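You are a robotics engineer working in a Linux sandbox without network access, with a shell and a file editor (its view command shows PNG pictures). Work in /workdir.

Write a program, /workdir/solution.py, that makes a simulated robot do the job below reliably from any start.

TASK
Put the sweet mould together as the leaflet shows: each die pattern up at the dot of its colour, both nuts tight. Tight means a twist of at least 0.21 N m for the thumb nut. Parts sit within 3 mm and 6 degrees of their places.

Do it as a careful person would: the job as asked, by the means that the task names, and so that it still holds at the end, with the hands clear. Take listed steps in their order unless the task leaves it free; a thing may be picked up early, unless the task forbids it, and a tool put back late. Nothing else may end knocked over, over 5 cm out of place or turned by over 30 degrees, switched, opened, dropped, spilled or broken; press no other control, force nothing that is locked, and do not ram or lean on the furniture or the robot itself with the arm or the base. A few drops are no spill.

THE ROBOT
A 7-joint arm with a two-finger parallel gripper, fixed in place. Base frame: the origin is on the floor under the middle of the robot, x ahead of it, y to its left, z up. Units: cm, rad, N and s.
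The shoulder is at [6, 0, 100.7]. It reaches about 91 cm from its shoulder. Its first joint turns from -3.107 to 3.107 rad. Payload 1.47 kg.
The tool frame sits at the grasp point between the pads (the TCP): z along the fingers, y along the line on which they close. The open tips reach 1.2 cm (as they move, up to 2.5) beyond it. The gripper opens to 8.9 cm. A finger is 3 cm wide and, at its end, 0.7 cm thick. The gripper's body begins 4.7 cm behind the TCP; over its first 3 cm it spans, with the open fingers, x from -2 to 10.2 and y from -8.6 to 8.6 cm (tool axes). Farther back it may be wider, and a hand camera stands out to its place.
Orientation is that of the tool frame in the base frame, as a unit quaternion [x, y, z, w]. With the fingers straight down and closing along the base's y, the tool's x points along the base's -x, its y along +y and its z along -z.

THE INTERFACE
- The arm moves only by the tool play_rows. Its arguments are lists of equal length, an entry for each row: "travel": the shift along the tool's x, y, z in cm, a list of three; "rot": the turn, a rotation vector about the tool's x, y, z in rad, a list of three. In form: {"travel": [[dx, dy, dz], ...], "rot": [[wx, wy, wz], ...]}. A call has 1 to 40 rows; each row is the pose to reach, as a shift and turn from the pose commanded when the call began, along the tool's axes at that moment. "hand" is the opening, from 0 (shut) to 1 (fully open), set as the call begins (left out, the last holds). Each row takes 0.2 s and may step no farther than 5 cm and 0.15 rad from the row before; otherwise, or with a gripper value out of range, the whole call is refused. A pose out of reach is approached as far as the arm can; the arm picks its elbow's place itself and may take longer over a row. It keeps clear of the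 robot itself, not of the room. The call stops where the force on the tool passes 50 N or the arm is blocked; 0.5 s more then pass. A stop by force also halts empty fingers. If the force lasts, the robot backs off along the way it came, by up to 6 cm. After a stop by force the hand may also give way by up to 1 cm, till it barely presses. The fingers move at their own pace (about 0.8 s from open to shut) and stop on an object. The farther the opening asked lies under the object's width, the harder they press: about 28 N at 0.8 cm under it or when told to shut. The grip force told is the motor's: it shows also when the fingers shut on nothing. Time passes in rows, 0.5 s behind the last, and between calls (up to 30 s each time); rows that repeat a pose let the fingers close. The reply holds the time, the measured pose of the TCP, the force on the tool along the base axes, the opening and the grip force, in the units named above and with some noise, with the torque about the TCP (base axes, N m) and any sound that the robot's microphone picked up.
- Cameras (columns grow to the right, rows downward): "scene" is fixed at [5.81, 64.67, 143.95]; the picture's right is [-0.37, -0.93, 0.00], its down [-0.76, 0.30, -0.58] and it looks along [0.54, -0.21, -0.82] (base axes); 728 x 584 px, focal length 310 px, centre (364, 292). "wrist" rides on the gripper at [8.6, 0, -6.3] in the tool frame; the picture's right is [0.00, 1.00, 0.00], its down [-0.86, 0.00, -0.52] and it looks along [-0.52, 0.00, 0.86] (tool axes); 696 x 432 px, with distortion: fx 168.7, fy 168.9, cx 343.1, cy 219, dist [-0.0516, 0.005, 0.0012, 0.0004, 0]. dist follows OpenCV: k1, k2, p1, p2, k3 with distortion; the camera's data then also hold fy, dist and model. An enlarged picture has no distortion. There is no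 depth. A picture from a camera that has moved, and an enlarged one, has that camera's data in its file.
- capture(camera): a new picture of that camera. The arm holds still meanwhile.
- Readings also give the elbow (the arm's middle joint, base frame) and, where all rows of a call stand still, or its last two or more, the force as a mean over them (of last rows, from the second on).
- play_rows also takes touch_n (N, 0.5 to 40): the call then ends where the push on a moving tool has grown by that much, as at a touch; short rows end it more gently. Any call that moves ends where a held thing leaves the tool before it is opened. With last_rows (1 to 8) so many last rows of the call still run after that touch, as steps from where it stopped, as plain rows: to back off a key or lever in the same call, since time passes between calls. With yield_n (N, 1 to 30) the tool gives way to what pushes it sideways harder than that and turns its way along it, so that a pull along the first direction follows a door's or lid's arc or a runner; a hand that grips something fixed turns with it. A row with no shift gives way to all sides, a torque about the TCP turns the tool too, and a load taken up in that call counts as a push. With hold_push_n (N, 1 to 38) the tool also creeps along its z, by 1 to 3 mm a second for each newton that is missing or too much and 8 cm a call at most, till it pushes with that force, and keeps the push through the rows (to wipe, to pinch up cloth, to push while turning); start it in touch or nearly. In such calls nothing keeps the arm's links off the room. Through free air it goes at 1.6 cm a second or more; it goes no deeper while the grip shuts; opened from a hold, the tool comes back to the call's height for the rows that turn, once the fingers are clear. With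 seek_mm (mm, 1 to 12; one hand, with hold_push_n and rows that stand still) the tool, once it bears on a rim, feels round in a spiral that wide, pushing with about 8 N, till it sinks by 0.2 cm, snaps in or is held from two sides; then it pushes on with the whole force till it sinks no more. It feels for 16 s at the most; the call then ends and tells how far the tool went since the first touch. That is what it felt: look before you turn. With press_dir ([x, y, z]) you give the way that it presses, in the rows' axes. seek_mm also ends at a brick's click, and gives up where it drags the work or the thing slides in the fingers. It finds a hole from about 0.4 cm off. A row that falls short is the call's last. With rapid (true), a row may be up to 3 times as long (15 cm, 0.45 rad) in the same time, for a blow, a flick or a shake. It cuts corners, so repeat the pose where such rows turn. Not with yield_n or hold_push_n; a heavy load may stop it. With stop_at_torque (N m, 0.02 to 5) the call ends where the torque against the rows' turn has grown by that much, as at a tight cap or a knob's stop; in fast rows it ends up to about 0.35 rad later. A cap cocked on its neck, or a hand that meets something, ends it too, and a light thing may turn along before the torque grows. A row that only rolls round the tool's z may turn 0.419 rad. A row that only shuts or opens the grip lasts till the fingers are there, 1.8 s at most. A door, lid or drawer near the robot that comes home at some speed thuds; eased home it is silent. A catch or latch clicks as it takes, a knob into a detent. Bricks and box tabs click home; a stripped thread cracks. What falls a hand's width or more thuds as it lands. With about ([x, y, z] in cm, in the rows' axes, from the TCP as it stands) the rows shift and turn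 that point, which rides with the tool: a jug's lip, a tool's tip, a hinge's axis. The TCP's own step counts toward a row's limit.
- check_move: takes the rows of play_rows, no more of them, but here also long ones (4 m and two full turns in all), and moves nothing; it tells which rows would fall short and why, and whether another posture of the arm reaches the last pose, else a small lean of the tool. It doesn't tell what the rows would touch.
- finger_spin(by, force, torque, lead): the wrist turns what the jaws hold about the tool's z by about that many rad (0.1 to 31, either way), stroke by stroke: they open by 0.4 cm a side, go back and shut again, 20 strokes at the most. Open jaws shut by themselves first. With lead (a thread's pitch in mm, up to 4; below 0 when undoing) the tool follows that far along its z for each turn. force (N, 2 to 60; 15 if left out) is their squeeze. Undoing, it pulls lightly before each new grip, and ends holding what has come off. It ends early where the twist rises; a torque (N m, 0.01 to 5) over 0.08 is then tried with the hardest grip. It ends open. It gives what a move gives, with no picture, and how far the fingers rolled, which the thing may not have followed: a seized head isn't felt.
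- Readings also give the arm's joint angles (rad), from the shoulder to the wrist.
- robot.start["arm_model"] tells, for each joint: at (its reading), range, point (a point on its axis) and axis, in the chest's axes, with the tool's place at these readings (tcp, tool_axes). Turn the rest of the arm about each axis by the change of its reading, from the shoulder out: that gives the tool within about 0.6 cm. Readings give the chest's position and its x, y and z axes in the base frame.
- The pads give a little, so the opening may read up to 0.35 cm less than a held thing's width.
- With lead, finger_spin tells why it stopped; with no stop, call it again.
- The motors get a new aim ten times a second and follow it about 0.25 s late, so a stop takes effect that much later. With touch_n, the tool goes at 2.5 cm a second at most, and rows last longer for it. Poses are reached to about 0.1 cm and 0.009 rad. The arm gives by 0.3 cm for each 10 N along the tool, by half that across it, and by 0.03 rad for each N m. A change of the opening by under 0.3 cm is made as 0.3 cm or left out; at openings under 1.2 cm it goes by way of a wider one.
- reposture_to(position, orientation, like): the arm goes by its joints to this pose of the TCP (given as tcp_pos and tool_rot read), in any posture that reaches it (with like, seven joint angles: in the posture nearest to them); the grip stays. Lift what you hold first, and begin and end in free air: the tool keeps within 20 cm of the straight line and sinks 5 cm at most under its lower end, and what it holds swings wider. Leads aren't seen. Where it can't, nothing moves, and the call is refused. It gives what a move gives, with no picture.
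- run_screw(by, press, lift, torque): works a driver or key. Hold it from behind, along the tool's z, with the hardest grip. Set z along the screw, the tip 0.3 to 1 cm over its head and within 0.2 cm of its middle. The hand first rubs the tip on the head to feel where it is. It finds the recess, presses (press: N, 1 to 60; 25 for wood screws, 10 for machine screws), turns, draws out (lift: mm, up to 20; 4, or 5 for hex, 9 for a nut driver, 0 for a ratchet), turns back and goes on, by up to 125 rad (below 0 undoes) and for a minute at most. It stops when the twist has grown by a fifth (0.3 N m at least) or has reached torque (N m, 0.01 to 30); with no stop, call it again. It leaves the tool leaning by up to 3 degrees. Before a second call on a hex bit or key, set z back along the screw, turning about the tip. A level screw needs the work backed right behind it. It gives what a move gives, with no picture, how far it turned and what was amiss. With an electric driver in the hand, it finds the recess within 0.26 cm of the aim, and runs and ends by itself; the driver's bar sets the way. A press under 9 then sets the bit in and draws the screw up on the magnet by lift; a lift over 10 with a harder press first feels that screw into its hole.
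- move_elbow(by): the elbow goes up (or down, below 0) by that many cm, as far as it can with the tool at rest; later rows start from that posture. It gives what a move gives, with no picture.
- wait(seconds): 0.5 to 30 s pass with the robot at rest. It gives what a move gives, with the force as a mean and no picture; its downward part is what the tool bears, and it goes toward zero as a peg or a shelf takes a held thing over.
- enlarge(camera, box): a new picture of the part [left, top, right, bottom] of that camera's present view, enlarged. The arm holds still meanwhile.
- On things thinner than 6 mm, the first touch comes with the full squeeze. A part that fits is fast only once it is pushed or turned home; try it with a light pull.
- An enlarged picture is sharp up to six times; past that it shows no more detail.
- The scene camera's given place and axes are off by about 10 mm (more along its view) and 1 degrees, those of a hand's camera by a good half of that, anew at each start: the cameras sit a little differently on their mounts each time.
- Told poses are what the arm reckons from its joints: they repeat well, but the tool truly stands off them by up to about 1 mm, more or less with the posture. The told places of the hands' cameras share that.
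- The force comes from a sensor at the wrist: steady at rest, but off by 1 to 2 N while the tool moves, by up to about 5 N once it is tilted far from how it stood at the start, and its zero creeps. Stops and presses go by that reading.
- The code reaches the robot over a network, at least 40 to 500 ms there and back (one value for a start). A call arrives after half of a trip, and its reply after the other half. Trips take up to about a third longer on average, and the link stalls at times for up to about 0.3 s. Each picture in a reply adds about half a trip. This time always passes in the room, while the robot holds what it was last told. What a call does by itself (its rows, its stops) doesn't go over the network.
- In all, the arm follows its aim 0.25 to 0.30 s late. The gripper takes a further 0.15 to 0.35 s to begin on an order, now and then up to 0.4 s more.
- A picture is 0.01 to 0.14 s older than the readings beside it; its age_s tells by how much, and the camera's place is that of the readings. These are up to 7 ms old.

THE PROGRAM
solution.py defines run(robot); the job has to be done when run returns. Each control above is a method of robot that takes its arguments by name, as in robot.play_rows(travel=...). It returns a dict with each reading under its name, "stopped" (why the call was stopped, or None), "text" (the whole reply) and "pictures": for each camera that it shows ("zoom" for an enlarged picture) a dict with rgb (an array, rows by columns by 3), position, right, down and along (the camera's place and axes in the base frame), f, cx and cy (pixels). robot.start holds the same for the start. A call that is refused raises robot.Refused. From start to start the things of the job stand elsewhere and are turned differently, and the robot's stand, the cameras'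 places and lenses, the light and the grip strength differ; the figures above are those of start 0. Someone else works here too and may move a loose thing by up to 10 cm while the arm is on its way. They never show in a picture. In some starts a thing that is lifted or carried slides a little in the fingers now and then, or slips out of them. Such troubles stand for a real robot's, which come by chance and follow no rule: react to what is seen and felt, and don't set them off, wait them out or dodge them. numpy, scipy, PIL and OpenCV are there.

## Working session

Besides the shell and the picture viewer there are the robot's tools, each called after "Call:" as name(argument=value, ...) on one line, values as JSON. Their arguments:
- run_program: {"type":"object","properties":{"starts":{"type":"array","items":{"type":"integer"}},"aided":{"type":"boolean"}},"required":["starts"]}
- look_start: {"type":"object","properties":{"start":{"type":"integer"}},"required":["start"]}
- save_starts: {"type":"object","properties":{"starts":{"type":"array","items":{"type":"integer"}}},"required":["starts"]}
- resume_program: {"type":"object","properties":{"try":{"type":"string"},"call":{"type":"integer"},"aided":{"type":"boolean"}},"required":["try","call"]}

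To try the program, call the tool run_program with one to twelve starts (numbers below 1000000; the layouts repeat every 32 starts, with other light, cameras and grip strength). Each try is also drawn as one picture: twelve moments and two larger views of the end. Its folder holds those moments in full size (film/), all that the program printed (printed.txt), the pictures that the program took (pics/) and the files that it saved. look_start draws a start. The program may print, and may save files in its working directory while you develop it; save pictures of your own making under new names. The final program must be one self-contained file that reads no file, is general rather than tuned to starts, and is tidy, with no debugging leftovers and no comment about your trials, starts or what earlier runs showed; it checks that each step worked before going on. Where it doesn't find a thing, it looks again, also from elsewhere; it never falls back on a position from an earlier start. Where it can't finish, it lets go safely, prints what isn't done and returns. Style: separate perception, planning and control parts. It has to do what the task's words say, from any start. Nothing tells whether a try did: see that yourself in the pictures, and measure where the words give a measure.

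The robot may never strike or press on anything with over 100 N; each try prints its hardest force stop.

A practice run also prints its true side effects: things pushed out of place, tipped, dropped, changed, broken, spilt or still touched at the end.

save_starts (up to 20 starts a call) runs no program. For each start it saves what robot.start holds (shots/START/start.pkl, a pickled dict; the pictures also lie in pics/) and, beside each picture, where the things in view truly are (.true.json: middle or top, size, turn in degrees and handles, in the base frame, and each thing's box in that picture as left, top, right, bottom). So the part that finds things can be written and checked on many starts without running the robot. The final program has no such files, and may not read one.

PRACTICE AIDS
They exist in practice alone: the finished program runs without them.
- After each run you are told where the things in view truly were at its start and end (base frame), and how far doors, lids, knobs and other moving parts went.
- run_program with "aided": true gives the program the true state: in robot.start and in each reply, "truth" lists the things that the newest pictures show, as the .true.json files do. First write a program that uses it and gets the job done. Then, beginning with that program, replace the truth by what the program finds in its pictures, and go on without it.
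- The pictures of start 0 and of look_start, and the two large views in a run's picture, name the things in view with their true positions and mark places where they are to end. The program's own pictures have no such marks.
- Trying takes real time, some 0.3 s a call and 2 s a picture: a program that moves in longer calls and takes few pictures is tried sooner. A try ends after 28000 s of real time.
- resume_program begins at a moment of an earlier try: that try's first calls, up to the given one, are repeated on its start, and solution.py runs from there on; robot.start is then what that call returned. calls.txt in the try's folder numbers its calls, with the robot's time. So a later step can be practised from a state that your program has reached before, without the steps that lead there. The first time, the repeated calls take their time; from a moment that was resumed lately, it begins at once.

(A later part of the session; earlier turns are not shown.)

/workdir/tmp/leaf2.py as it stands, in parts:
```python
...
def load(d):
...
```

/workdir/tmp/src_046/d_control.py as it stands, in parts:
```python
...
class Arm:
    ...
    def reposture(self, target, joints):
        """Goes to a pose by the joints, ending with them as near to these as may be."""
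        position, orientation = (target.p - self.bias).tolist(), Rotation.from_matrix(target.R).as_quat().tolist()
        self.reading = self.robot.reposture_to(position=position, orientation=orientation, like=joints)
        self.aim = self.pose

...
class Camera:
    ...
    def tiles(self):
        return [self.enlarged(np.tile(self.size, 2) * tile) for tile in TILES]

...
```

Call:
run_program(starts=[1024,1025,1026,1027,1028,1029,1030,1031,1040,1051])

```text
start 1024: the program ran to its end; ended at 1143 s after 607 calls; force stops 0; side effects: none; picture: runs/046_start1024/film.png
truly, at the start (base frame, cm): pink die middle [15.1, 68.2, 75.4], turned 107.0 degrees; green die middle [19.3, 60.4, 75.4], turned 157.0 degrees; yellow die middle [27.2, 77.0, 75.4], turned 145.0 degrees; mould plate middle [50.9, 53.1, 75.5], turned -45.0 degrees; wooden pusher middle [28.9, 42.5, 76.8], turned 39.0 degrees; wooden pusher middle [46.5, 30.4, 76.8], turned 79.0 degrees; wooden pusher middle [62.0, 21.6, 76.8], turned 124.0 degrees; thumb nut middle [50.5, 36.0, 74.9], turned -123.0 degrees; thumb nut middle [54.9, 26.7, 74.9], turned 144.0 degrees
truly, at the end (base frame, cm): mould plate middle [42.2, 51.4, 78.3], turned -45.0 degrees; wooden pusher middle [38.3, 55.3, 81.1], turned 38.0 degrees; wooden pusher middle [42.2, 51.5, 81.1], turned 94.0 degrees; wooden pusher middle [46.1, 47.6, 81.1], turned 152.0 degrees; thumb nut middle [34.8, 58.8, 80.7], turned -93.0 degrees; thumb nut middle [49.6, 44.0, 80.7], turned 145.0 degrees
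fitting the plate: the arm didn't get where it was sent
Thumb nut 1 is tight, at 0.32 N m.
putting on thumb nut 2: the arm was stopped: stopped in row 5: the held thing left the tool; the commanded pose is now the measured one
Thumb nut 2 is tight, at 0.30 N m.
fitting pusher 3: the arm was stopped: stopped in row 4: the held thing left the tool; the commanded pose is now the measured one
Done: the mould is put together.

start 1025: the program ran to its end; ended at 850 s after 529 calls; force stops 0; side effects: none; picture: runs/046_start1025/film.png
truly, at the start (base frame, cm): pink die middle [3.6, 56.7, 75.4], turned 26.0 degrees; green die middle [17.8, 47.9, 75.4], turned 139.0 degrees; yellow die middle [19.1, 56.8, 75.4], turned -150.0 degrees; mould plate middle [29.9, 31.6, 75.5], turned -49.0 degrees; wooden pusher middle [43.0, 49.0, 76.8], turned 16.0 degrees; wooden pusher middle [60.2, 27.7, 76.8], turned 120.0 degrees; wooden pusher middle [49.8, 11.8, 76.8], turned 123.0 degrees; thumb nut middle [41.5, 19.5, 74.9], turned -1.0 degrees; thumb nut middle [55.0, 30.8, 74.9], turned 52.0 degrees
truly, at the end (base frame, cm): mould plate middle [38.7, 40.8, 78.3], turned -45.0 degrees; wooden pusher middle [34.8, 44.8, 81.1], turned 16.0 degrees; wooden pusher middle [38.7, 40.8, 81.1], turned 135.0 degrees; wooden pusher middle [42.5, 37.0, 81.1], turned 153.0 degrees; thumb nut middle [46.1, 33.4, 80.7], turned -1.0 degrees; thumb nut middle [31.3, 48.2, 80.7], turned 38.0 degrees; mould leaflet middle [57.9, 59.8, 87.3], turned -45.0 degrees
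Thumb nut 1 is tight, at 0.29 N m.
Thumb nut 2 is tight, at 0.31 N m.
Done: the mould is put together.

start 1026: the program ran to its end; ended at 1117 s after 574 calls; force stops 0; side effects: none; picture: runs/046_start1026/film.png
truly, at the start (base frame, cm): pink die middle [52.0, 52.1, 75.4], turned 113.0 degrees; green die middle [50.2, 44.6, 75.4], turned -114.0 degrees; yellow die middle [63.1, 40.6, 75.4], turned -18.0 degrees; mould plate middle [46.9, 23.0, 75.5], turned -101.0 degrees; wooden pusher middle [60.2, -10.2, 76.8], turned 25.0 degrees; wooden pusher middle [60.2, 0.5, 76.8], turned -58.0 degrees; wooden pusher middle [46.6, 4.8, 76.8], turned -31.0 degrees; thumb nut middle [51.7, -6.7, 74.9], turned -15.0 degrees; thumb nut middle [52.0, -11.9, 74.9], turned 90.0 degrees; bamboo posy middle [53.2, -37.5, 79.1], turned -35.0 degrees
truly, at the end (base frame, cm): mould plate middle [61.3, 21.6, 78.3], turned -90.0 degrees; wooden pusher middle [61.3, 16.1, 81.1], turned 48.0 degrees; wooden pusher middle [61.3, 27.1, 81.1], turned -40.0 degrees; wooden pusher middle [61.3, 21.5, 81.1], turned -16.0 degrees; thumb nut middle [61.2, 32.0, 80.7], turned -15.0 degrees; thumb nut middle [61.2, 11.0, 80.7], turned 120.0 degrees; mould leaflet middle [83.9, 13.4, 87.3], turned -75.0 degrees
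Thumb nut 1 is tight, at 0.31 N m.
Thumb nut 2 is tight, at 0.29 N m.
fitting pusher 1: the arm was stopped: stopped in row 8: the held thing left the tool; the commanded pose is now the measured one
Done: the mould is put together.

start 1027: the program ran to its end; ended at 926 s after 571 calls; force stops 0; side effects: none; picture: runs/046_start1027/film.png
truly, at the start (base frame, cm): pink die middle [4.3, 61.2, 75.4], turned 90.0 degrees; green die middle [10.2, 57.4, 75.4], turned -159.0 degrees; yellow die middle [20.7, 73.9, 75.4], turned -4.0 degrees; mould plate middle [16.2, 41.2, 75.5], turned -43.0 degrees; wooden pusher middle [35.2, 58.9, 76.8], turned 28.0 degrees; wooden pusher middle [46.6, 45.5, 76.8], turned 118.0 degrees; wooden pusher middle [45.5, 28.6, 76.8], turned -130.0 degrees; thumb nut middle [30.8, 30.1, 74.9], turned 42.0 degrees; thumb nut middle [33.7, 24.4, 74.9], turned 161.0 degrees; bamboo posy middle [64.1, 4.0, 79.1], turned 10.0 degrees
truly, at the end (base frame, cm): mould plate middle [28.1, 51.4, 78.3], turned -45.0 degrees; wooden pusher middle [24.2, 55.3, 81.1], turned 28.0 degrees; wooden pusher middle [28.1, 51.5, 81.1], turned 133.0 degrees; wooden pusher middle [32.0, 47.6, 81.1], turned -100.0 degrees; thumb nut middle [20.6, 58.8, 80.7], turned 57.0 degrees; thumb nut middle [35.5, 44.0, 80.7], turned 162.0 degrees
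Thumb nut 1 is tight, at 0.30 N m.
Thumb nut 2 is tight, at 0.30 N m.
Done: the mould is put together.

start 1028: the program ran to its end; ended at 1056 s after 572 calls; force stops 0; side effects: none; picture: runs/046_start1028/film.png
truly, at the start (base frame, cm): pink die middle [-1.7, 67.1, 75.4], turned -95.0 degrees; green die middle [7.5, 63.7, 75.4], turned 73.0 degrees; yellow die middle [17.6, 78.7, 75.4], turned -160.0 degrees; mould plate middle [18.2, 48.9, 75.5], turned 124.0 degrees; wooden pusher middle [55.5, 31.1, 76.8], turned -172.0 degrees; wooden pusher middle [30.8, 34.0, 76.8], turned -173.0 degrees; wooden pusher middle [55.6, 41.8, 76.8], turned 158.0 degrees; thumb nut middle [41.3, 37.0, 74.9], turned -16.0 degrees; thumb nut middle [47.1, 23.9, 74.9], turned -76.0 degrees
truly, at the end (base frame, cm): mould plate middle [31.6, 55.0, 78.3], turned 135.0 degrees; wooden pusher middle [35.5, 51.1, 81.1], turned -142.0 degrees; wooden pusher middle [27.7, 58.9, 81.1], turned -157.0 degrees; wooden pusher middle [31.6, 55.0, 81.1], turned -173.0 degrees; thumb nut middle [24.2, 62.4, 80.7], turned -3.0 degrees; thumb nut middle [39.0, 47.5, 80.7], turned -61.0 degrees
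Thumb nut 1 is tight, at 0.28 N m.
Thumb nut 2 is tight, at 0.31 N m.
Done: the mould is put together.

start 1029: the program ran to its end; ended at 917 s after 551 calls; force stops 0; side effects: none; picture: runs/046_start1029/film.png
truly, at the start (base frame, cm): pink die middle [7.5, 64.7, 75.4], turned -77.0 degrees; green die middle [16.8, 51.6, 75.4], turned 155.0 degrees; yellow die middle [20.3, 60.1, 75.4], turned 96.0 degrees; mould plate middle [32.5, 35.4, 75.5], turned -21.0 degrees; wooden pusher middle [40.8, 20.6, 76.8], turned 129.0 degrees; wooden pusher middle [66.9, 27.4, 76.8], turned -161.0 degrees; wooden pusher middle [54.7, 40.4, 76.8], turned 74.0 degrees; thumb nut middle [47.8, 23.2, 74.9], turned -138.0 degrees; thumb nut middle [55.2, 15.4, 74.9], turned -173.0 degrees
truly, at the end (base frame, cm): yellow die middle [42.5, 44.0, 77.0], turned 68.0 degrees; mould plate middle [38.7, 47.9, 78.3], turned -45.0 degrees; wooden pusher middle [38.7, 47.9, 81.1], turned 158.0 degrees; wooden pusher middle [42.6, 44.0, 81.1], turned -131.0 degrees; wooden pusher middle [34.9, 51.8, 81.1], turned 74.0 degrees; thumb nut middle [31.3, 55.3, 80.7], turned -77.0 degrees; thumb nut middle [46.1, 40.4, 80.7], turned 180.0 degrees
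Thumb nut 1 is tight, at 0.29 N m.
putting on thumb nut 2: it isn't where it was
Thumb nut 2 is tight, at 0.30 N m.
Done: the mould is put together.

start 1030: the program ran to its end; ended at 1028 s after 636 calls; force stops 0; side effects: none; picture: runs/046_start1030/film.png
truly, at the start (base frame, cm): pink die middle [36.6, 40.3, 75.4], turned 139.0 degrees; green die middle [41.9, 14.9, 75.4], turned -99.0 degrees; yellow die middle [47.4, 30.7, 75.4], turned 104.0 degrees; mould plate middle [62.1, 14.6, 75.5], turned 91.0 degrees; wooden pusher middle [57.7, -19.3, 76.8], turned 117.0 degrees; wooden pusher middle [49.7, -8.5, 76.8], turned 63.0 degrees; wooden pusher middle [39.9, -15.6, 76.8], turned -108.0 degrees; thumb nut middle [38.3, -6.1, 74.9], turned -111.0 degrees; thumb nut middle [40.0, -28.9, 74.9], turned 55.0 degrees; bamboo posy middle [43.2, -47.5, 79.1], turned -35.0 degrees
truly, at the end (base frame, cm): mould plate middle [51.2, 11.5, 78.3], turned 90.0 degrees; wooden pusher middle [51.3, 6.1, 81.1], turned 147.0 degrees; wooden pusher middle [51.2, 17.1, 81.1], turned 72.0 degrees; wooden pusher middle [51.2, 11.5, 81.1], turned -64.0 degrees; thumb nut middle [51.2, 22.0, 80.7], turned -97.0 degrees; thumb nut middle [51.2, 1.0, 80.7], turned 86.0 degrees; mould leaflet middle [79.4, 9.0, 87.3], turned -92.0 degrees
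fitting the pink die: the arm was stopped: stopped in row 9: the held thing left the tool; the commanded pose is now the measured one
fitting the green die: the arm was stopped: stopped in row 7: the held thing left the tool; the commanded pose is now the measured one
Thumb nut 1 is tight, at 0.28 N m.
Thumb nut 2 is tight, at 0.30 N m.
fitting pusher 1: it isn't where it was
Done: the mould is put together.

start 1031: the program ran to its end; ended at 961 s after 528 calls; force stops 0; side effects: none; picture: runs/046_start1031/film.png
truly, at the start (base frame, cm): pink die middle [12.2, 44.9, 75.4], turned -89.0 degrees; green die middle [26.2, 54.3, 75.4], turned 60.0 degrees; yellow die middle [29.3, 62.7, 75.4], turned -66.0 degrees; mould plate middle [27.9, 30.5, 75.5], turned -41.0 degrees; wooden pusher middle [44.0, 19.6, 76.8], turned 29.0 degrees; wooden pusher middle [73.8, 17.8, 76.8], turned 83.0 degrees; wooden pusher middle [59.8, 23.1, 76.8], turned 78.0 degrees; thumb nut middle [48.9, 11.6, 74.9], turned -114.0 degrees; thumb nut middle [52.6, 19.0, 74.9], turned 60.0 degrees; mould leaflet middle [65.2, 50.8, 87.3], turned -41.0 degrees
truly, at the end (base frame, cm): mould plate middle [42.3, 37.3, 78.3], turned -45.0 degrees; wooden pusher middle [38.4, 41.2, 81.1], turned 59.0 degrees; wooden pusher middle [46.1, 33.4, 81.1], turned 113.0 degrees; wooden pusher middle [42.3, 37.3, 81.1], turned 93.0 degrees; thumb nut middle [49.6, 29.8, 80.7], turned -114.0 degrees; thumb nut middle [34.8, 44.7, 80.7], turned 106.0 degrees; mould leaflet middle [65.2, 50.8, 87.3], turned -41.0 degrees
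Thumb nut 1 is tight, at 0.29 N m.
Thumb nut 2 is tight, at 0.30 N m.
Done: the mould is put together.

start 1040: the program ran to its end; ended at 1051 s after 604 calls; force stops 0; side effects: none; picture: runs/046_start1040/film.png
truly, at the start (base frame, cm): pink die middle [3.8, 54.6, 75.4], turned 3.0 degrees; green die middle [9.5, 50.4, 75.4], turned 173.0 degrees; yellow die middle [18.1, 53.5, 75.4], turned -152.0 degrees; mould plate middle [28.8, 31.5, 75.5], turned -46.0 degrees; wooden pusher middle [53.8, 8.3, 76.8], turned 21.0 degrees; wooden pusher middle [60.5, 27.6, 76.8], turned -100.0 degrees; wooden pusher middle [68.9, 42.7, 76.8], turned 121.0 degrees; thumb nut middle [47.8, 22.9, 74.9], turned 42.0 degrees; thumb nut middle [46.5, 13.8, 74.9], turned 161.0 degrees
truly, at the end (base frame, cm): mould plate middle [35.1, 44.3, 78.3], turned -45.0 degrees; wooden pusher middle [35.1, 44.3, 81.1], turned 61.0 degrees; wooden pusher middle [31.3, 48.3, 81.1], turned -59.0 degrees; wooden pusher middle [39.1, 40.5, 81.1], turned 136.0 degrees; thumb nut middle [27.7, 51.8, 80.7], turned 59.0 degrees; thumb nut middle [42.6, 36.9, 80.7], turned 176.0 degrees; mould leaflet middle [50.3, 60.3, 87.3], turned -49.0 degrees
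fitting the yellow die: it isn't where it was
Thumb nut 1 is tight, at 0.30 N m.
Thumb nut 2 is tight, at 0.29 N m.
Done: the mould is put together.

start 1051: the program ran to its end; ended at 1058 s after 555 calls; force stops 0; side effects: none; picture: runs/046_start1051/film.png
truly, at the start (base frame, cm): pink die middle [5.8, 70.6, 75.4], turned 120.0 degrees; green die middle [1.3, 66.0, 75.4], turned 149.0 degrees; yellow die middle [14.4, 72.1, 75.4], turned 108.0 degrees; mould plate middle [19.2, 55.1, 75.5], turned -50.0 degrees; wooden pusher middle [53.4, 47.4, 76.8], turned 136.0 degrees; wooden pusher middle [42.1, 41.7, 76.8], turned -42.0 degrees; wooden pusher middle [43.6, 27.8, 76.8], turned -76.0 degrees; thumb nut middle [37.3, 46.0, 74.9], turned -138.0 degrees; thumb nut middle [57.1, 28.8, 74.9], turned 22.0 degrees
truly, at the end (base frame, cm): mould plate middle [31.6, 62.0, 78.3], turned -45.0 degrees; wooden pusher middle [31.6, 62.1, 81.1], turned 151.0 degrees; wooden pusher middle [27.7, 65.9, 81.1], turned -27.0 degrees; wooden pusher middle [35.5, 58.2, 81.1], turned -47.0 degrees; thumb nut middle [24.2, 69.4, 80.7], turned -137.0 degrees; thumb nut middle [39.0, 54.6, 80.7], turned 37.0 degrees
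Thumb nut 1 is tight, at 0.32 N m.
Thumb nut 2 is tight, at 0.35 N m.
Done: the mould is put together.
```

```bash
cd /workdir; ls runs/046_start1024; ls runs/046_start1024/pics | head -20; ls runs/046_start1024/pics | wc -l; ls runs/046_start1024/film; head -30 runs/046_start1024/calls.txt; cat tmp/mt.py
```

```text
calls.txt
film
film.png
pics
printed.txt
solution.py
000_scene.json
000_scene.png
000_wrist.json
000_wrist.png
002_zoom.json
002_zoom.png
003_zoom.json
003_zoom.png
005_zoom.json
005_zoom.png
006_zoom.json
006_zoom.png
009_zoom.json
009_zoom.png
010_zoom.json
010_zoom.png
011_zoom.json
011_zoom.png
012_zoom.json
012_zoom.png
340
00_0s.png
01_39s.png
02_74s.png
03_118s.png
04_174s.png
05_250s.png
06_400s.png
07_547s.png
08_716s.png
09_839s.png
10_983s.png
11_1143s.png
1 4.3 s play_rows
2 4.6 s enlarge
3 5.0 s enlarge
4 5.5 s enlarge
5 5.9 s enlarge
6 11.6 s play_rows
7 11.9 s enlarge
8 12.3 s enlarge
9 12.8 s enlarge
10 13.2 s enlarge
11 15.0 s enlarge
12 20.0 s play_rows
13 20.3 s enlarge
14 23.1 s play_rows
15 23.3 s enlarge
16 26.8 s play_rows
17 27.0 s enlarge
18 30.4 s play_rows
19 30.7 s enlarge
20 33.5 s play_rows
21 33.8 s enlarge
22 38.6 s play_rows
23 43.4 s play_rows
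24 43.7 s enlarge
25 44.1 s enlarge
26 44.6 s enlarge
27 45.0 s enlarge
28 48.1 s play_rows
29 48.4 s enlarge
30 48.8 s enlarge
import sys,cv2,numpy as np
# usage: mt.py out cols scale files...
out,cols,sc=sys.argv[1],int(sys.argv[2]),float(sys.argv[3])
ims=[]
for f in sys.argv[4:]:
    im=cv2.imread(f); im=cv2.resize(im,None,fx=sc,fy=sc,interpolation=cv2.INTER_AREA)
    cv2.putText(im,f.split('/')[-1][:-4],(5,15),0,0.5,(0,0,255),1); ims.append(im)
h=max(i.shape[0] for i in ims); w=max(i.shape[1] for i in ims)
rows=(len(ims)+cols-1)//cols
M=np.zeros((rows*h,cols*w,3),np.uint8)
for k,i in enumerate(ims): M[k//cols*h:k//cols*h+i.shape[0],k%cols*w:k%cols*w+i.shape[1]]=i
cv2.imwrite(out,M)
```

View /workdir/runs/046_start1024/film.png

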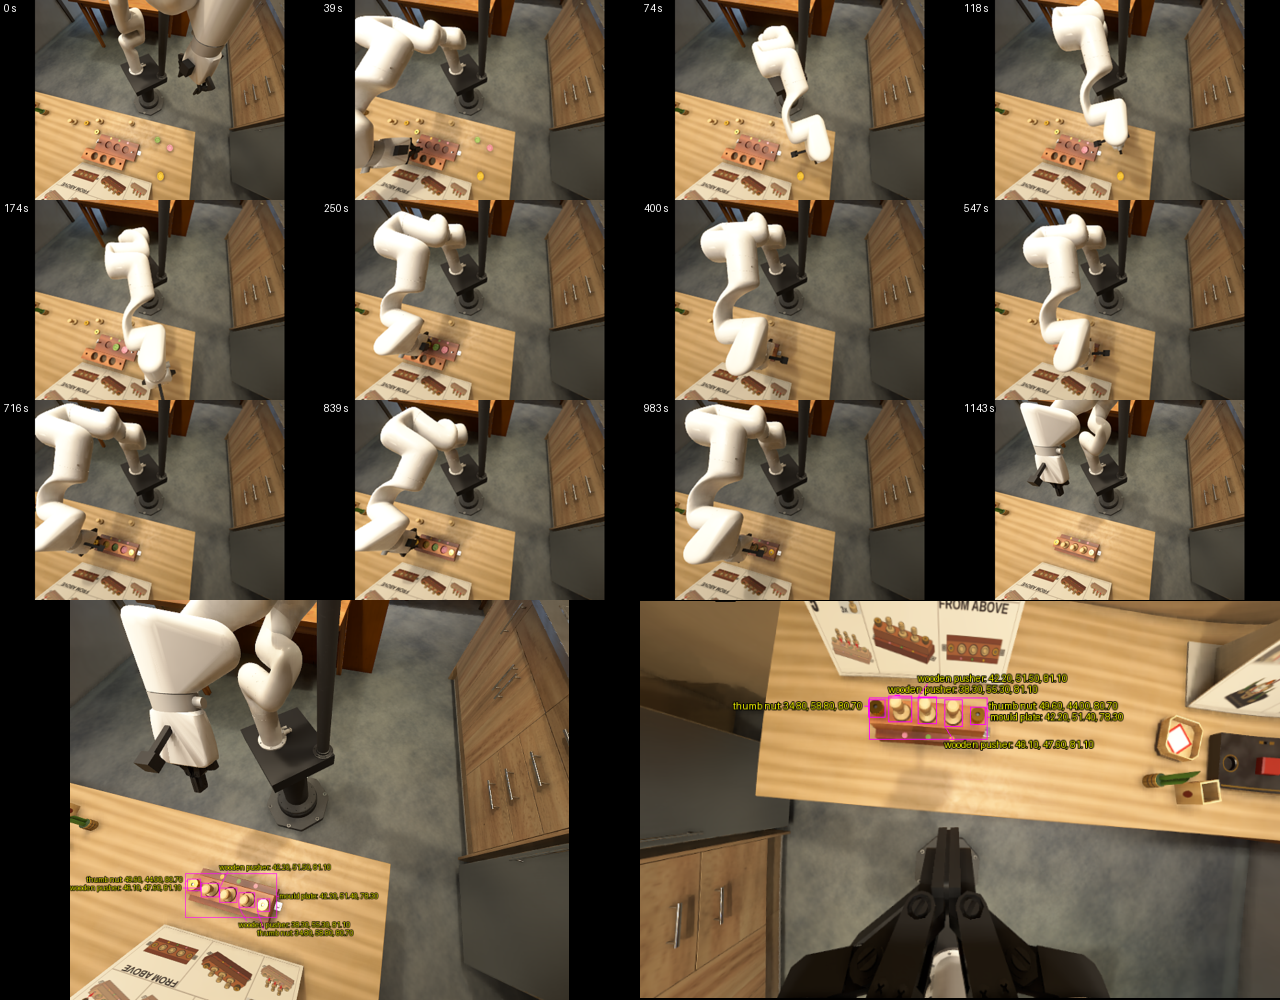

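```bash
cd /workdir; cat runs/046_start1024/pics/002_zoom.json; echo; cat > tmp/dies.py <<'E'
# usage: dies.py out run start:x,y,yaw ...   rectified overhead of the base once all three dies are in
import sys,json,glob,cv2,numpy as np
out,run=sys.argv[1:3]; tiles=[]
S=22
def rect(f,x,y,yaw,z):
    d=json.load(open(f[:-4]+'.json')); im=cv2.imread(f)
    R=np.column_stack([d['right'],d['down'],d['along']]); p=np.array(d['position'])
    if p[2]<96: return None
    u,v=np.meshgrid(np.arange(-10*S,10*S)/S,np.arange(4*S,-6*S,-1)/S)
    c,s=np.cos(yaw),np.sin(yaw)
    P=np.stack([x+c*u-s*v,y+s*u+c*v,0*u+z],-1); L=(P-p)@R
    px=(L[...,:2]/L[...,2:]*d['f']+(d['cx'],d['cy'])).astype(np.float32)
    ok=(px[...,0]>0)&(px[...,0]<im.shape[1])&(px[...,1]>0)&(px[...,1]<im.shape[0])&(L[...,2]>0)
    return cv2.remap(im,px,None,cv2.INTER_CUBIC),ok
for a in sys.argv[3:]:
    st,r=a.split(':'); x,y,yaw=map(float,r.split(',')); yaw=np.radians(yaw)
    if np.array([-np.sin(yaw),np.cos(yaw)])@(x,y)<0: yaw+=np.pi
    fs=sorted(glob.glob(f'runs/{run}_start{st}/pics/*_zoom.png'),key=lambda f:int(f.split('/')[-1].split('_')[0]))
    groups={};g=0;last=None
    for f in fs:
        p=np.array(json.load(open(f[:-4]+'.json'))['position'])
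        if last is None or np.linalg.norm(p-last)>0.5: g+=1
        last=p; groups.setdefault(g,[]).append(f)
    got=None
    for g,fl in groups.items():
        if len(fl)<4: continue
        acc=np.zeros((10*S,20*S,3),np.uint8)
        for f in fl:
            r=rect(f,x,y,yaw,77.8)
            if r: acc[r[1]]=r[0][r[1]]
        val=[np.median(acc[4*S-12:4*S+12,int((10+k)*S)-12:int((10+k)*S)+12].reshape(-1,3),0)[1] for k in(-5.5,0,5.5)]
        body=np.median(acc[int(3.5*S):int(4.5*S),int(12.5*S):int(13*S)].reshape(-1,3),0)[1]
        if min(val)>body+25: got=acc; break
    if got is None: got=np.zeros((10*S,20*S,3),np.uint8)
    got=got.copy(); cv2.putText(got,st,(3,14),0,0.5,(255,0,0),2); tiles.append(got)
while len(tiles)%3: tiles.append(0*tiles[0])
cv2.imwrite(out,np.vstack([np.hstack(tiles[k:k+3]) for k in range(0,len(tiles),3)]))
E
python3 tmp/dies.py tmp/dies046.png 046 1024:42.2,51.4,-45 1025:38.7,40.8,-45 1026:61.3,21.6,-90 1027:28.1,51.4,-45 1028:31.6,55,135 1029:38.7,47.9,-45 1030:51.2,11.5,90 1031:42.3,37.3,-45 1040:35.1,44.3,-45 1051:31.6,62,-45
```

```text
{"position": [-0.82, 48.63, 114.33], "right": [0.9899, 0.1418, 0.0021], "down": [0.1418, -0.9899, 0.0015], "along": [0.0023, -0.0012, -1.0], "f": 390.0, "cx": 639.4, "cy": 448.0, "age_s": 0.021}
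```

View /workdir/tmp/dies046.png

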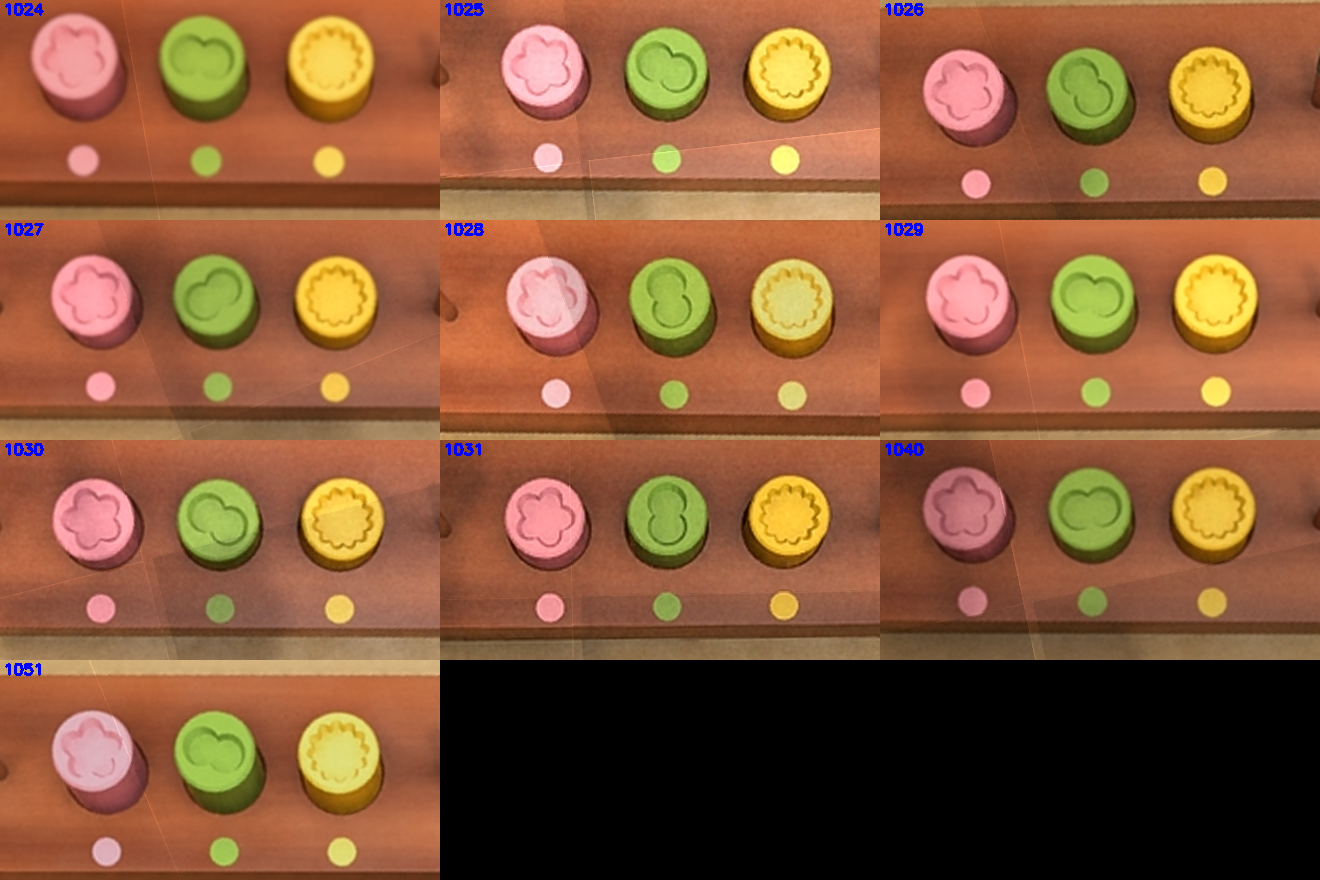

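Call:
run_program(starts=[1032,1033,1034,1035,1036,1037,1038,1039,1041,1042,1043])

```text
start 1032: the program ran to its end; ended at 883 s after 523 calls; force stops 0; side effects: none; picture: runs/047_start1032/film.png
truly, at the start (base frame, cm): pink die middle [12.7, 55.5, 75.4], turned 28.0 degrees; green die middle [20.8, 47.4, 75.4], turned -45.0 degrees; yellow die middle [27.3, 67.2, 75.4], turned 42.0 degrees; mould plate middle [34.3, 38.2, 75.5], turned -43.0 degrees; wooden pusher middle [43.5, 58.1, 76.8], turned -35.0 degrees; wooden pusher middle [56.5, 23.1, 76.8], turned -7.0 degrees; wooden pusher middle [54.2, 44.6, 76.8], turned -121.0 degrees; thumb nut middle [36.9, 25.6, 74.9], turned 90.0 degrees; thumb nut middle [47.6, 27.7, 74.9], turned 31.0 degrees
truly, at the end (base frame, cm): mould plate middle [38.7, 47.9, 78.3], turned -45.0 degrees; wooden pusher middle [34.8, 51.7, 81.1], turned -30.0 degrees; wooden pusher middle [42.5, 44.0, 81.1], turned 23.0 degrees; wooden pusher middle [38.6, 47.9, 81.1], turned -106.0 degrees; thumb nut middle [31.3, 55.3, 80.7], turned 104.0 degrees; thumb nut middle [46.1, 40.4, 80.7], turned 31.0 degrees
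Thumb nut 1 is tight, at 0.30 N m.
Thumb nut 2 is tight, at 0.29 N m.
Done: the mould is put together.

start 1033: the program ran to its end; ended at 1031 s after 595 calls; force stops 0; side effects: none; picture: runs/047_start1033/film.png
truly, at the start (base frame, cm): pink die middle [10.3, 64.1, 75.4], turned -46.0 degrees; green die middle [19.9, 53.8, 75.4], turned -144.0 degrees; yellow die middle [29.5, 70.0, 75.4], turned -18.0 degrees; mould plate middle [34.0, 36.6, 75.5], turned -40.0 degrees; wooden pusher middle [52.8, 31.3, 76.8], turned 20.0 degrees; wooden pusher middle [51.9, 49.8, 76.8], turned 165.0 degrees; wooden pusher middle [62.9, 16.6, 76.8], turned -9.0 degrees; thumb nut middle [43.2, 19.4, 74.9], turned -90.0 degrees; thumb nut middle [52.5, 22.4, 74.9], turned -180.0 degrees
truly, at the end (base frame, cm): mould plate middle [38.7, 47.9, 78.3], turned -45.0 degrees; wooden pusher middle [38.7, 47.9, 81.1], turned 34.0 degrees; wooden pusher middle [34.8, 51.7, 81.1], turned 180.0 degrees; wooden pusher middle [42.6, 44.0, 81.1], turned 21.0 degrees; thumb nut middle [31.3, 55.3, 80.7], turned -61.0 degrees; thumb nut middle [46.1, 40.4, 80.7], turned 180.0 degrees
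fitting the yellow die: it isn't where it was
Thumb nut 1 is tight, at 0.30 N m.
Thumb nut 2 is tight, at 0.31 N m.
Done: the mould is put together.

start 1034: the program ran to its end; ended at 893 s after 580 calls; force stops 0; side effects: none; picture: runs/047_start1034/film.png
truly, at the start (base frame, cm): pink die middle [12.0, 65.9, 75.4], turned 109.0 degrees; green die middle [13.4, 56.5, 75.4], turned 158.0 degrees; yellow die middle [24.2, 64.6, 75.4], turned -88.0 degrees; mould plate middle [29.2, 32.6, 75.5], turned -47.0 degrees; wooden pusher middle [50.6, 25.9, 76.8], turned 177.0 degrees; wooden pusher middle [51.9, 41.3, 76.8], turned 92.0 degrees; wooden pusher middle [59.4, 14.7, 76.8], turned -42.0 degrees; thumb nut middle [40.9, 16.0, 74.9], turned 5.0 degrees; thumb nut middle [57.0, 6.3, 74.9], turned 17.0 degrees; mould leaflet middle [49.8, 67.3, 87.3], turned -49.0 degrees
truly, at the end (base frame, cm): mould plate middle [35.2, 44.3, 78.3], turned -45.0 degrees; wooden pusher middle [35.2, 44.3, 81.1], turned -153.0 degrees; wooden pusher middle [31.3, 48.3, 81.1], turned 107.0 degrees; wooden pusher middle [39.1, 40.5, 81.1], turned -12.0 degrees; thumb nut middle [27.7, 51.8, 80.7], turned 37.0 degrees; thumb nut middle [42.6, 36.9, 80.7], turned 33.0 degrees
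Thumb nut 1 is tight, at 0.27 N m.
Thumb nut 2 is tight, at 0.25 N m.
Done: the mould is put together.

start 1035: the program ran to its end; ended at 1034 s after 534 calls; force stops 0; side effects: none; picture: runs/047_start1035/film.png
truly, at the start (base frame, cm): pink die middle [6.6, 72.3, 75.4], turned -58.0 degrees; green die middle [18.9, 65.9, 75.4], turned 46.0 degrees; yellow die middle [30.3, 56.7, 75.4], turned 40.0 degrees; mould plate middle [17.7, 38.6, 75.5], turned -66.0 degrees; wooden pusher middle [30.7, 23.4, 76.8], turned 90.0 degrees; wooden pusher middle [44.8, 12.3, 76.8], turned 62.0 degrees; wooden pusher middle [47.1, 35.5, 76.8], turned -86.0 degrees; thumb nut middle [39.6, 24.4, 74.9], turned 131.0 degrees; thumb nut middle [49.9, 22.4, 74.9], turned -167.0 degrees
truly, at the end (base frame, cm): yellow die middle [35.5, 37.0, 77.0], turned 44.0 degrees; mould plate middle [31.6, 40.8, 78.3], turned -45.0 degrees; wooden pusher middle [31.6, 40.8, 81.1], turned 106.0 degrees; wooden pusher middle [35.5, 37.1, 81.1], turned 91.0 degrees; wooden pusher middle [27.7, 44.7, 81.1], turned -70.0 degrees; thumb nut middle [24.2, 48.2, 80.7], turned 146.0 degrees; thumb nut middle [39.0, 33.4, 80.7], turned -169.0 degrees; mould leaflet middle [46.6, 62.9, 87.3], turned -50.0 degrees
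Thumb nut 1 is tight, at 0.29 N m.
Thumb nut 2 is tight, at 0.36 N m.
Done: the mould is put together.

start 1036: the program ran to its end; ended at 1412 s after 682 calls; force stops 0; side effects: none; picture: runs/047_start1036/film.png
truly, at the start (base frame, cm): pink die middle [47.9, 54.6, 75.4], turned 158.0 degrees; green die middle [60.3, 46.9, 75.4], turned 136.0 degrees; yellow die middle [61.9, 36.8, 75.4], turned -32.0 degrees; mould plate middle [48.2, 12.3, 75.5], turned 104.0 degrees; wooden pusher middle [65.2, -17.9, 76.8], turned 69.0 degrees; wooden pusher middle [49.1, -10.5, 76.8], turned -34.0 degrees; wooden pusher middle [72.8, 18.3, 76.8], turned -148.0 degrees; thumb nut middle [59.3, -3.0, 74.9], turned -33.0 degrees; thumb nut middle [56.5, -15.5, 74.9], turned 114.0 degrees; bamboo posy middle [53.2, -42.5, 79.1], turned -35.0 degrees
truly, at the end (base frame, cm): mould plate middle [61.2, 16.5, 78.3], turned 90.0 degrees; wooden pusher middle [61.2, 11.1, 81.1], turned 100.0 degrees; wooden pusher middle [61.2, 16.6, 81.1], turned -12.0 degrees; wooden pusher middle [61.2, 22.0, 81.1], turned -147.0 degrees; thumb nut middle [61.2, 27.0, 80.7], turned -19.0 degrees; thumb nut middle [61.2, 6.0, 80.7], turned 87.0 degrees
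fitting the green die: the arm was stopped: stopped in row 9: the held thing left the tool; the commanded pose is now the measured one
fitting the green die: the arm was stopped: stopped in row 5: the held thing left the tool; the commanded pose is now the measured one
Thumb nut 1 is tight, at 0.29 N m.
putting on thumb nut 2: the arm was stopped: stopped in row 8: the held thing left the tool; the commanded pose is now the measured one
Thumb nut 2 is tight, at 0.30 N m.
Done: the mould is put together.

start 1037: the program ran to its end; ended at 974 s after 597 calls; force stops 0; side effects: none; picture: runs/047_start1037/film.png
truly, at the start (base frame, cm): pink die middle [24.6, 61.8, 75.4], turned 152.0 degrees; green die middle [17.6, 55.8, 75.4], turned 146.0 degrees; yellow die middle [34.3, 62.1, 75.4], turned -70.0 degrees; mould plate middle [33.8, 37.8, 75.5], turned -47.0 degrees; wooden pusher middle [55.0, 43.6, 76.8], turned -34.0 degrees; wooden pusher middle [49.6, 26.1, 76.8], turned -27.0 degrees; wooden pusher middle [73.8, 28.6, 76.8], turned -132.0 degrees; thumb nut middle [58.9, 36.1, 74.9], turned -19.0 degrees; thumb nut middle [54.5, 8.9, 74.9], turned 169.0 degrees
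truly, at the end (base frame, cm): mould plate middle [42.2, 44.4, 78.3], turned -45.0 degrees; wooden pusher middle [38.3, 48.3, 81.1], turned -34.0 degrees; wooden pusher middle [42.2, 44.4, 81.1], turned -12.0 degrees; wooden pusher middle [46.1, 40.5, 81.1], turned -118.0 degrees; thumb nut middle [34.8, 51.8, 80.7], turned -33.0 degrees; thumb nut middle [49.6, 36.9, 80.7], turned -163.0 degrees
Thumb nut 1 is tight, at 0.28 N m.
putting on thumb nut 2: it isn't where it was
Thumb nut 2 is tight, at 0.30 N m.
Done: the mould is put together.

start 1038: the program ran to its end; ended at 1146 s after 774 calls; force stops 0; side effects: none; picture: runs/047_start1038/film.png
truly, at the start (base frame, cm): pink die middle [2.6, 63.7, 75.4], turned -52.0 degrees; green die middle [-5.7, 64.1, 75.4], turned -124.0 degrees; yellow die middle [4.9, 69.9, 75.4], turned -19.0 degrees; mould plate middle [19.5, 42.8, 75.5], turned -37.0 degrees; wooden pusher middle [48.1, 55.4, 76.8], turned -132.0 degrees; wooden pusher middle [41.0, 22.5, 76.8], turned 108.0 degrees; wooden pusher middle [50.1, 39.7, 76.8], turned 63.0 degrees; thumb nut middle [38.5, 32.6, 74.9], turned 166.0 degrees; thumb nut middle [46.6, 18.5, 74.9], turned 173.0 degrees; bamboo posy middle [60.6, 7.6, 79.1], turned 10.0 degrees; wooden pedestal middle [67.7, -2.3, 76.4], turned -31.0 degrees; offering dish middle [74.0, 11.1, 75.3], turned -54.0 degrees
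truly, at the end (base frame, cm): mould plate middle [24.5, 55.0, 78.3], turned -45.0 degrees; wooden pusher middle [28.4, 51.1, 81.1], turned -72.0 degrees; wooden pusher middle [24.5, 54.9, 81.1], turned 138.0 degrees; wooden pusher middle [20.6, 58.9, 81.1], turned 92.0 degrees; thumb nut middle [17.1, 62.4, 80.7], turned -179.0 degrees; thumb nut middle [32.0, 47.5, 80.7], turned -171.0 degrees; mould leaflet middle [29.2, 74.8, 87.3], turned -49.0 degrees
Thumb nut 1 is tight, at 0.24 N m.
putting on thumb nut 2: it isn't where it was
Thumb nut 2 is tight, at 0.24 N m.
Done: the mould is put together.

start 1039: the program ran to its end; ended at 1176 s after 563 calls; force stops 0; side effects: none; picture: runs/047_start1039/film.png
truly, at the start (base frame, cm): pink die middle [3.0, 48.5, 75.4], turned -133.0 degrees; green die middle [13.9, 45.2, 75.4], turned -55.0 degrees; yellow die middle [21.7, 53.3, 75.4], turned 108.0 degrees; mould plate middle [32.0, 25.4, 75.5], turned 141.0 degrees; wooden pusher middle [53.5, 2.5, 76.8], turned 133.0 degrees; wooden pusher middle [66.1, 19.0, 76.8], turned -128.0 degrees; wooden pusher middle [65.1, 26.3, 76.8], turned -39.0 degrees; thumb nut middle [47.4, 14.4, 74.9], turned 30.0 degrees; thumb nut middle [57.7, 17.5, 74.9], turned 31.0 degrees; mould leaflet middle [48.1, 51.9, 87.3], turned -34.0 degrees
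truly, at the end (base frame, cm): mould plate middle [35.1, 37.3, 78.3], turned 135.0 degrees; wooden pusher middle [39.1, 33.4, 81.1], turned 178.0 degrees; wooden pusher middle [35.1, 37.4, 81.1], turned -98.0 degrees; wooden pusher middle [31.2, 41.1, 81.1], turned -9.0 degrees; thumb nut middle [27.7, 44.7, 80.7], turned 60.0 degrees; thumb nut middle [42.6, 29.8, 80.7], turned 46.0 degrees; mould leaflet middle [48.1, 51.9, 87.3], turned -34.0 degrees
Thumb nut 1 is tight, at 0.27 N m.
Thumb nut 2 is tight, at 0.29 N m.
Done: the mould is put together.

start 1041: the program ran to its end; ended at 1101 s after 572 calls; force stops 0; side effects: none; picture: runs/047_start1041/film.png
truly, at the start (base frame, cm): pink die middle [20.4, 47.6, 75.4], turned 18.0 degrees; green die middle [28.6, 42.6, 75.4], turned 82.0 degrees; yellow die middle [40.6, 57.4, 75.4], turned -57.0 degrees; mould plate middle [38.5, 28.0, 75.5], turned -43.0 degrees; wooden pusher middle [69.9, 14.8, 76.8], turned -101.0 degrees; wooden pusher middle [61.8, 39.0, 76.8], turned -44.0 degrees; wooden pusher middle [65.7, 21.7, 76.8], turned 168.0 degrees; thumb nut middle [57.0, 17.3, 74.9], turned -92.0 degrees; thumb nut middle [54.6, 10.1, 74.9], turned -72.0 degrees; mould leaflet middle [67.4, 54.1, 87.3], turned -46.0 degrees
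truly, at the end (base frame, cm): mould plate middle [49.3, 37.3, 78.3], turned -45.0 degrees; wooden pusher middle [53.2, 33.4, 81.1], turned -90.0 degrees; wooden pusher middle [45.5, 41.2, 81.1], turned -30.0 degrees; wooden pusher middle [49.2, 37.2, 81.1], turned 180.0 degrees; thumb nut middle [41.9, 44.7, 80.7], turned -65.0 degrees; thumb nut middle [56.7, 29.8, 80.7], turned -72.0 degrees
putting on thumb nut 1: the arm was stopped: stopped in row 7: the held thing left the tool; the commanded pose is now the measured one
Thumb nut 1 is tight, at 0.33 N m.
Thumb nut 2 is tight, at 0.29 N m.
Done: the mould is put together.

start 1042: the program ran to its end; ended at 947 s after 541 calls; force stops 0; side effects: none; picture: runs/047_start1042/film.png
truly, at the start (base frame, cm): pink die middle [67.6, -6.6, 75.4], turned -95.0 degrees; green die middle [52.8, -15.4, 75.4], turned 16.0 degrees; yellow die middle [57.8, -23.9, 75.4], turned -129.0 degrees; mould plate middle [35.2, -19.4, 75.5], turned -122.0 degrees; wooden pusher middle [14.3, -45.5, 76.8], turned 74.0 degrees; wooden pusher middle [33.5, -49.6, 76.8], turned -148.0 degrees; wooden pusher middle [44.9, -38.0, 76.8], turned 18.0 degrees; thumb nut middle [21.5, -29.6, 74.9], turned 110.0 degrees; thumb nut middle [25.5, -35.8, 74.9], turned 51.0 degrees; mould leaflet middle [50.1, -56.0, 87.3], turned -143.0 degrees
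truly, at the end (base frame, cm): yellow die middle [36.9, -35.5, 77.0], turned -129.0 degrees; mould plate middle [40.8, -31.7, 78.3], turned -135.0 degrees; wooden pusher middle [36.9, -35.5, 81.1], turned 104.0 degrees; wooden pusher middle [40.8, -31.6, 81.1], turned -133.0 degrees; wooden pusher middle [44.7, -27.8, 81.1], turned 19.0 degrees; thumb nut middle [33.4, -39.0, 80.7], turned 111.0 degrees; thumb nut middle [48.2, -24.2, 80.7], turned 82.0 degrees; mould leaflet middle [50.1, -56.0, 87.3], turned -143.0 degrees
Thumb nut 1 is tight, at 0.30 N m.
Thumb nut 2 is tight, at 0.29 N m.
Done: the mould is put together.

start 1043: the program ran to its end; ended at 1296 s after 636 calls; force stops 0; side effects: none; picture: runs/047_start1043/film.png
truly, at the start (base frame, cm): pink die middle [8.8, 75.0, 75.4], turned -160.0 degrees; green die middle [15.3, 57.0, 75.4], turned 56.0 degrees; yellow die middle [10.5, 66.0, 75.4], turned -97.0 degrees; mould plate middle [15.9, 45.9, 75.5], turned -47.0 degrees; wooden pusher middle [43.9, 34.9, 76.8], turned -111.0 degrees; wooden pusher middle [40.0, 55.7, 76.8], turned -80.0 degrees; wooden pusher middle [47.4, 50.4, 76.8], turned 111.0 degrees; thumb nut middle [39.5, 43.8, 74.9], turned -2.0 degrees; thumb nut middle [37.4, 31.1, 74.9], turned -158.0 degrees
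truly, at the end (base frame, cm): mould plate middle [28.0, 58.5, 78.3], turned -45.0 degrees; wooden pusher middle [32.0, 54.6, 81.1], turned -95.0 degrees; wooden pusher middle [24.2, 62.4, 81.1], turned 10.0 degrees; wooden pusher middle [28.1, 58.5, 81.1], turned 125.0 degrees; thumb nut middle [20.6, 65.9, 80.7], turned 14.0 degrees; thumb nut middle [35.5, 51.1, 80.7], turned -158.0 degrees
Thumb nut 1 is tight, at 0.30 N m.
Thumb nut 2 is tight, at 0.32 N m.
Done: the mould is put together.
```

```bash
cd /workdir; cat src/z_dev.py | head -80; cat src/z_resume.py; grep -c . runs/047_start1038/calls.txt; ls runs | tail -60 | tr '\n' ' '
```

```text
# ---- dev only ----
import inspect, time, pickle, traceback
np.set_printoptions(precision=3, suppress=True, linewidth=200)
LOG = open('log.txt', 'w')
def log(*a): print(*a, file=LOG, flush=True)
ALLN = {DIE: 'die', PLATE: 'plate', NUT: 'thumb nut', PUSHER: 'pusher', BASE: 'base', LEAFLET: 'leaflet'}
DBG = dict(n=0, truth=None, arm=None, views=[])
def callers(): return [f.function for f in inspect.stack(0)[2:8]]
def overlay(view, things, others=()):
    im = np.clip(view.image[:, :, ::-1] * 1.2, 0, 255).astype(np.uint8)
    for t in things:
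        for u in view.project(visible_edges(t, view, others)[0]):
            if np.abs(u).max() < 5000: cv2.circle(im, (int(round(u[0] * 8)), int(round(u[1] * 8))), 8, (255, 0, 0), -1, cv2.LINE_AA, 3)
    return im
def truth_of(thing):
    T = [t for t in DBG['truth'] or [] if ALLN[thing.shape].split()[-1] in t['name']]
    if not T: return ''
    t = min(T, key=lambda t: np.linalg.norm(thing.middle - t['centre']))
    return 'truth-err %s tilt %s' % (np.round(thing.middle - t['centre'], 2), t['tilt'])
_is_there = is_there
def is_there(thing, view, others=()):
    ok = _is_there(thing, view, others); c = callers()
    if not any(x.startswith('find_') for x in c):
        tag = [x for x in c if x[0] != '<' and x not in ('locate', 'locate_in_hand', 'wrapped')][0]
        if (tag != 'refresh' or not ok) and 'locate_in_hand' not in c:
            DBG['n'] += 1; name = 'd%03d_%s_%s.jpg' % (DBG['n'], tag, ALLN[thing.shape].split()[-1])
            cv2.imwrite(name, overlay(view, [thing], others))
            log('  see', name, 'OK' if ok else 'NO', '%.2f' % thing.score, thing.middle, 'lean %.3f' % thing.pose.lean, truth_of(thing))
    return ok
_play = Arm.play
def play(self, poses, opening=None, **options):
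    stop = _play(self, poses, opening, **options); r = self.reading
    snd = [l for l in r['text'].split('\n') if 'sound' in l or 'hear' in l]
    if stop or options or snd or opening is not None and len(poses) == 1:
        log('  play', [x for x in callers() if x != 'wrapped'][:2], 't', r['t'], self.pose.p, 'F', r['ft_force'], 'Tz', r['wrist_torque'][2], 'w', r['width'], 'g', r['finger_force'], 'q7', r['joint angles'][6], (stop or '')[:70], snd)
    return stop
Arm.play = play
def traced(cls, name, after=None):
    f = getattr(cls, name)
    def wrapped(self, *a, **k):
        t0 = time.process_time(); log(name, 't', DBG['arm'].reading['t'], *[ALLN[x.shape] + str(x.middle) for x in a if isinstance(x, Thing)])
        try: r = f(self, *a, **k)
        except Mishap as e: log(name, 'MISHAP', e); raise
        if after: log(' ', name, 'cpu %.1f' % (time.process_time() - t0), after(self, r, *a))
        return r
    setattr(cls, name, wrapped)
traced(Scout, 'find_base', lambda s, r: (s.world.base.pose.p, s.world.base.score))
traced(Scout, 'measure_base', lambda s, r: (r, s.world.base.pose.p, s.world.base.pose.yaw, s.camera.mount.p, Rotation.from_matrix(s.camera.mount.R).as_rotvec(), s.camera.on_tool.p, s.world.leaflet and (s.world.leaflet.pose.p, s.world.leaflet.score)))
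traced(Scout, 'survey', lambda s, r: ' '.join('%s%s:%.2f' % (p.colour or ALLN[p.shape], np.round(p.middle[:2], 1), p.score) for p in s.world.loose))
traced(Planner, 'transfer', lambda s, r, part, *a: r and 'w %.1f open %.1f twists %.2f %.2f reach %.1f' % (r.hold.width, r.hold.opening, s.twist(part.pose * r.grasp), s.twist(r.goal * r.grasp), s.reach_left(part.pose * r.grasp)))
traced(Planner, 'stroke_range', lambda s, r, *a: r)
traced(Fitter, 'pick', lambda s, r, *a: s.in_hand.p)
traced(Fitter, 'line_up', lambda s, r, goal: (s.in_hand.p, s.held.pose.p - goal.p))
_settle = Arm.settle
def settle(self, target):
    errs = []; f = Arm.follow
    def g(s, *a, **k): f(s, *a, **k); errs.append('%.2f' % np.linalg.norm((s.pose.p - target.p)[:2]))
    Arm.follow = g
    try: _settle(self, target)
    finally: Arm.follow = f
    log('  settle', *errs)
Arm.settle = settle
_lih = locate_in_hand
def locate_in_hand(part, view, others):
    tool = view.tool; before = tool.inverse() * part.pose; ok = _lih(part, view, others); after = tool.inverse() * part.pose
    _is_there(part, view, others); DBG['n'] += 1; name = 'd%03d_inhand.jpg' % DBG['n']; cv2.imwrite(name, overlay(view, [part], others))
    log('  see', name, 'OK' if ok else 'NO', '%.2f' % part.score, part.middle, 'lean %.3f' % part.pose.lean, truth_of(part))
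    log('  inhand change', after.p - before.p, Rotation.from_matrix(after.R @ before.R.T).as_rotvec())
    return ok
traced(Fitter, 'tighten', lambda s, r, *a: r); traced(Planner, 'route', lambda s, r, st, tw, goal, op, load=None: load and 'n %d top %.1f bow %.1f' % (len(r), max(p.p[2] for p in r) - st.p[2], np.linalg.norm((r[len(r) // 2].p - (st.p + goal.p) / 2)[:2])))
traced(Fitter, 'set_down'); traced(Fitter, 'install'); traced(Fitter, 'screw_down'); traced(Fitter, 'let_go')
_init = Arm.__init__
def init(self, robot): _init(self, robot); DBG['arm'] = self
Arm.__init__ = init
class Spy:
    def __init__(s, r): s.r = r
    def __getattr__(s, k):
        a = getattr(s.r, k)
# ---- dev only: resume with the dies fitted ----
class Quit(Exception): pass
class Resumed:
    def __init__(s, r):
        s.r = r; c = r.capture(camera='wrist'); s.start = dict(r.start); s.start['pictures'] = c['pictures']
        s.start.setdefault('arm_model', {'point': [None, [6, 0, 0]]})
    def __getattr__(s, k): return getattr(s.r, k)
_install = Fitter.install
def install(self, wanted):
    if wanted.shape is DIE: self.world.fitted.append(wanted); self.world.footholds += [np.array(p) for p in [(47.8,54.6,74),(60.2,46.9,74),(61.9,36.8,74),(48.2,12.3,74)]]; return wanted
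    r = _install(self, wanted)
    if wanted.shape is PLATE: print('plate fitted'); raise Quit
    return r
Fitter.install = install
_run2 = run
def run(robot):
    with suppress(Quit): _run2(Resumed(robot))
ATTEMPTS = 3
774
035_start204 036_start225 036_start227 036_start229 036_start231 036_start234 036_start236 037_start204 038_start204 039_start256 039_start258 039_start260 039_start264 040_start16 040_start17 040_start18 040_start19 040_start20 040_start21 041_start16 041_start48 041_start80 042_start80 043_start22 043_start23 043_start24 043_start25 043_start26 043_start27 043_start28 043_start29 043_start30 043_start31 044_start27 045_start26 045_start27 045_start28 045_start59 045_start91 046_start1024 046_start1025 046_start1026 046_start1027 046_start1028 046_start1029 046_start1030 046_start1031 046_start1040 046_start1051 047_start1032 047_start1033 047_start1034 047_start1035 047_start1036 047_start1037 047_start1038 047_start1039 047_start1041 047_start1042 047_start1043 
```

```bash
cd /workdir; python3 tmp/dies.py tmp/dies047.png 047 1032:38.7,47.9,-45 1033:38.7,47.9,-45 1034:35.2,44.3,-45 1035:31.6,40.8,-45 1036:61.2,16.5,90 1037:42.2,44.4,-45 1038:24.5,55,-45 1039:35.1,37.3,135 1041:49.3,37.3,-45 1042:40.8,-31.7,-135 1043:28,58.5,-45
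```

```text
(no output)
```

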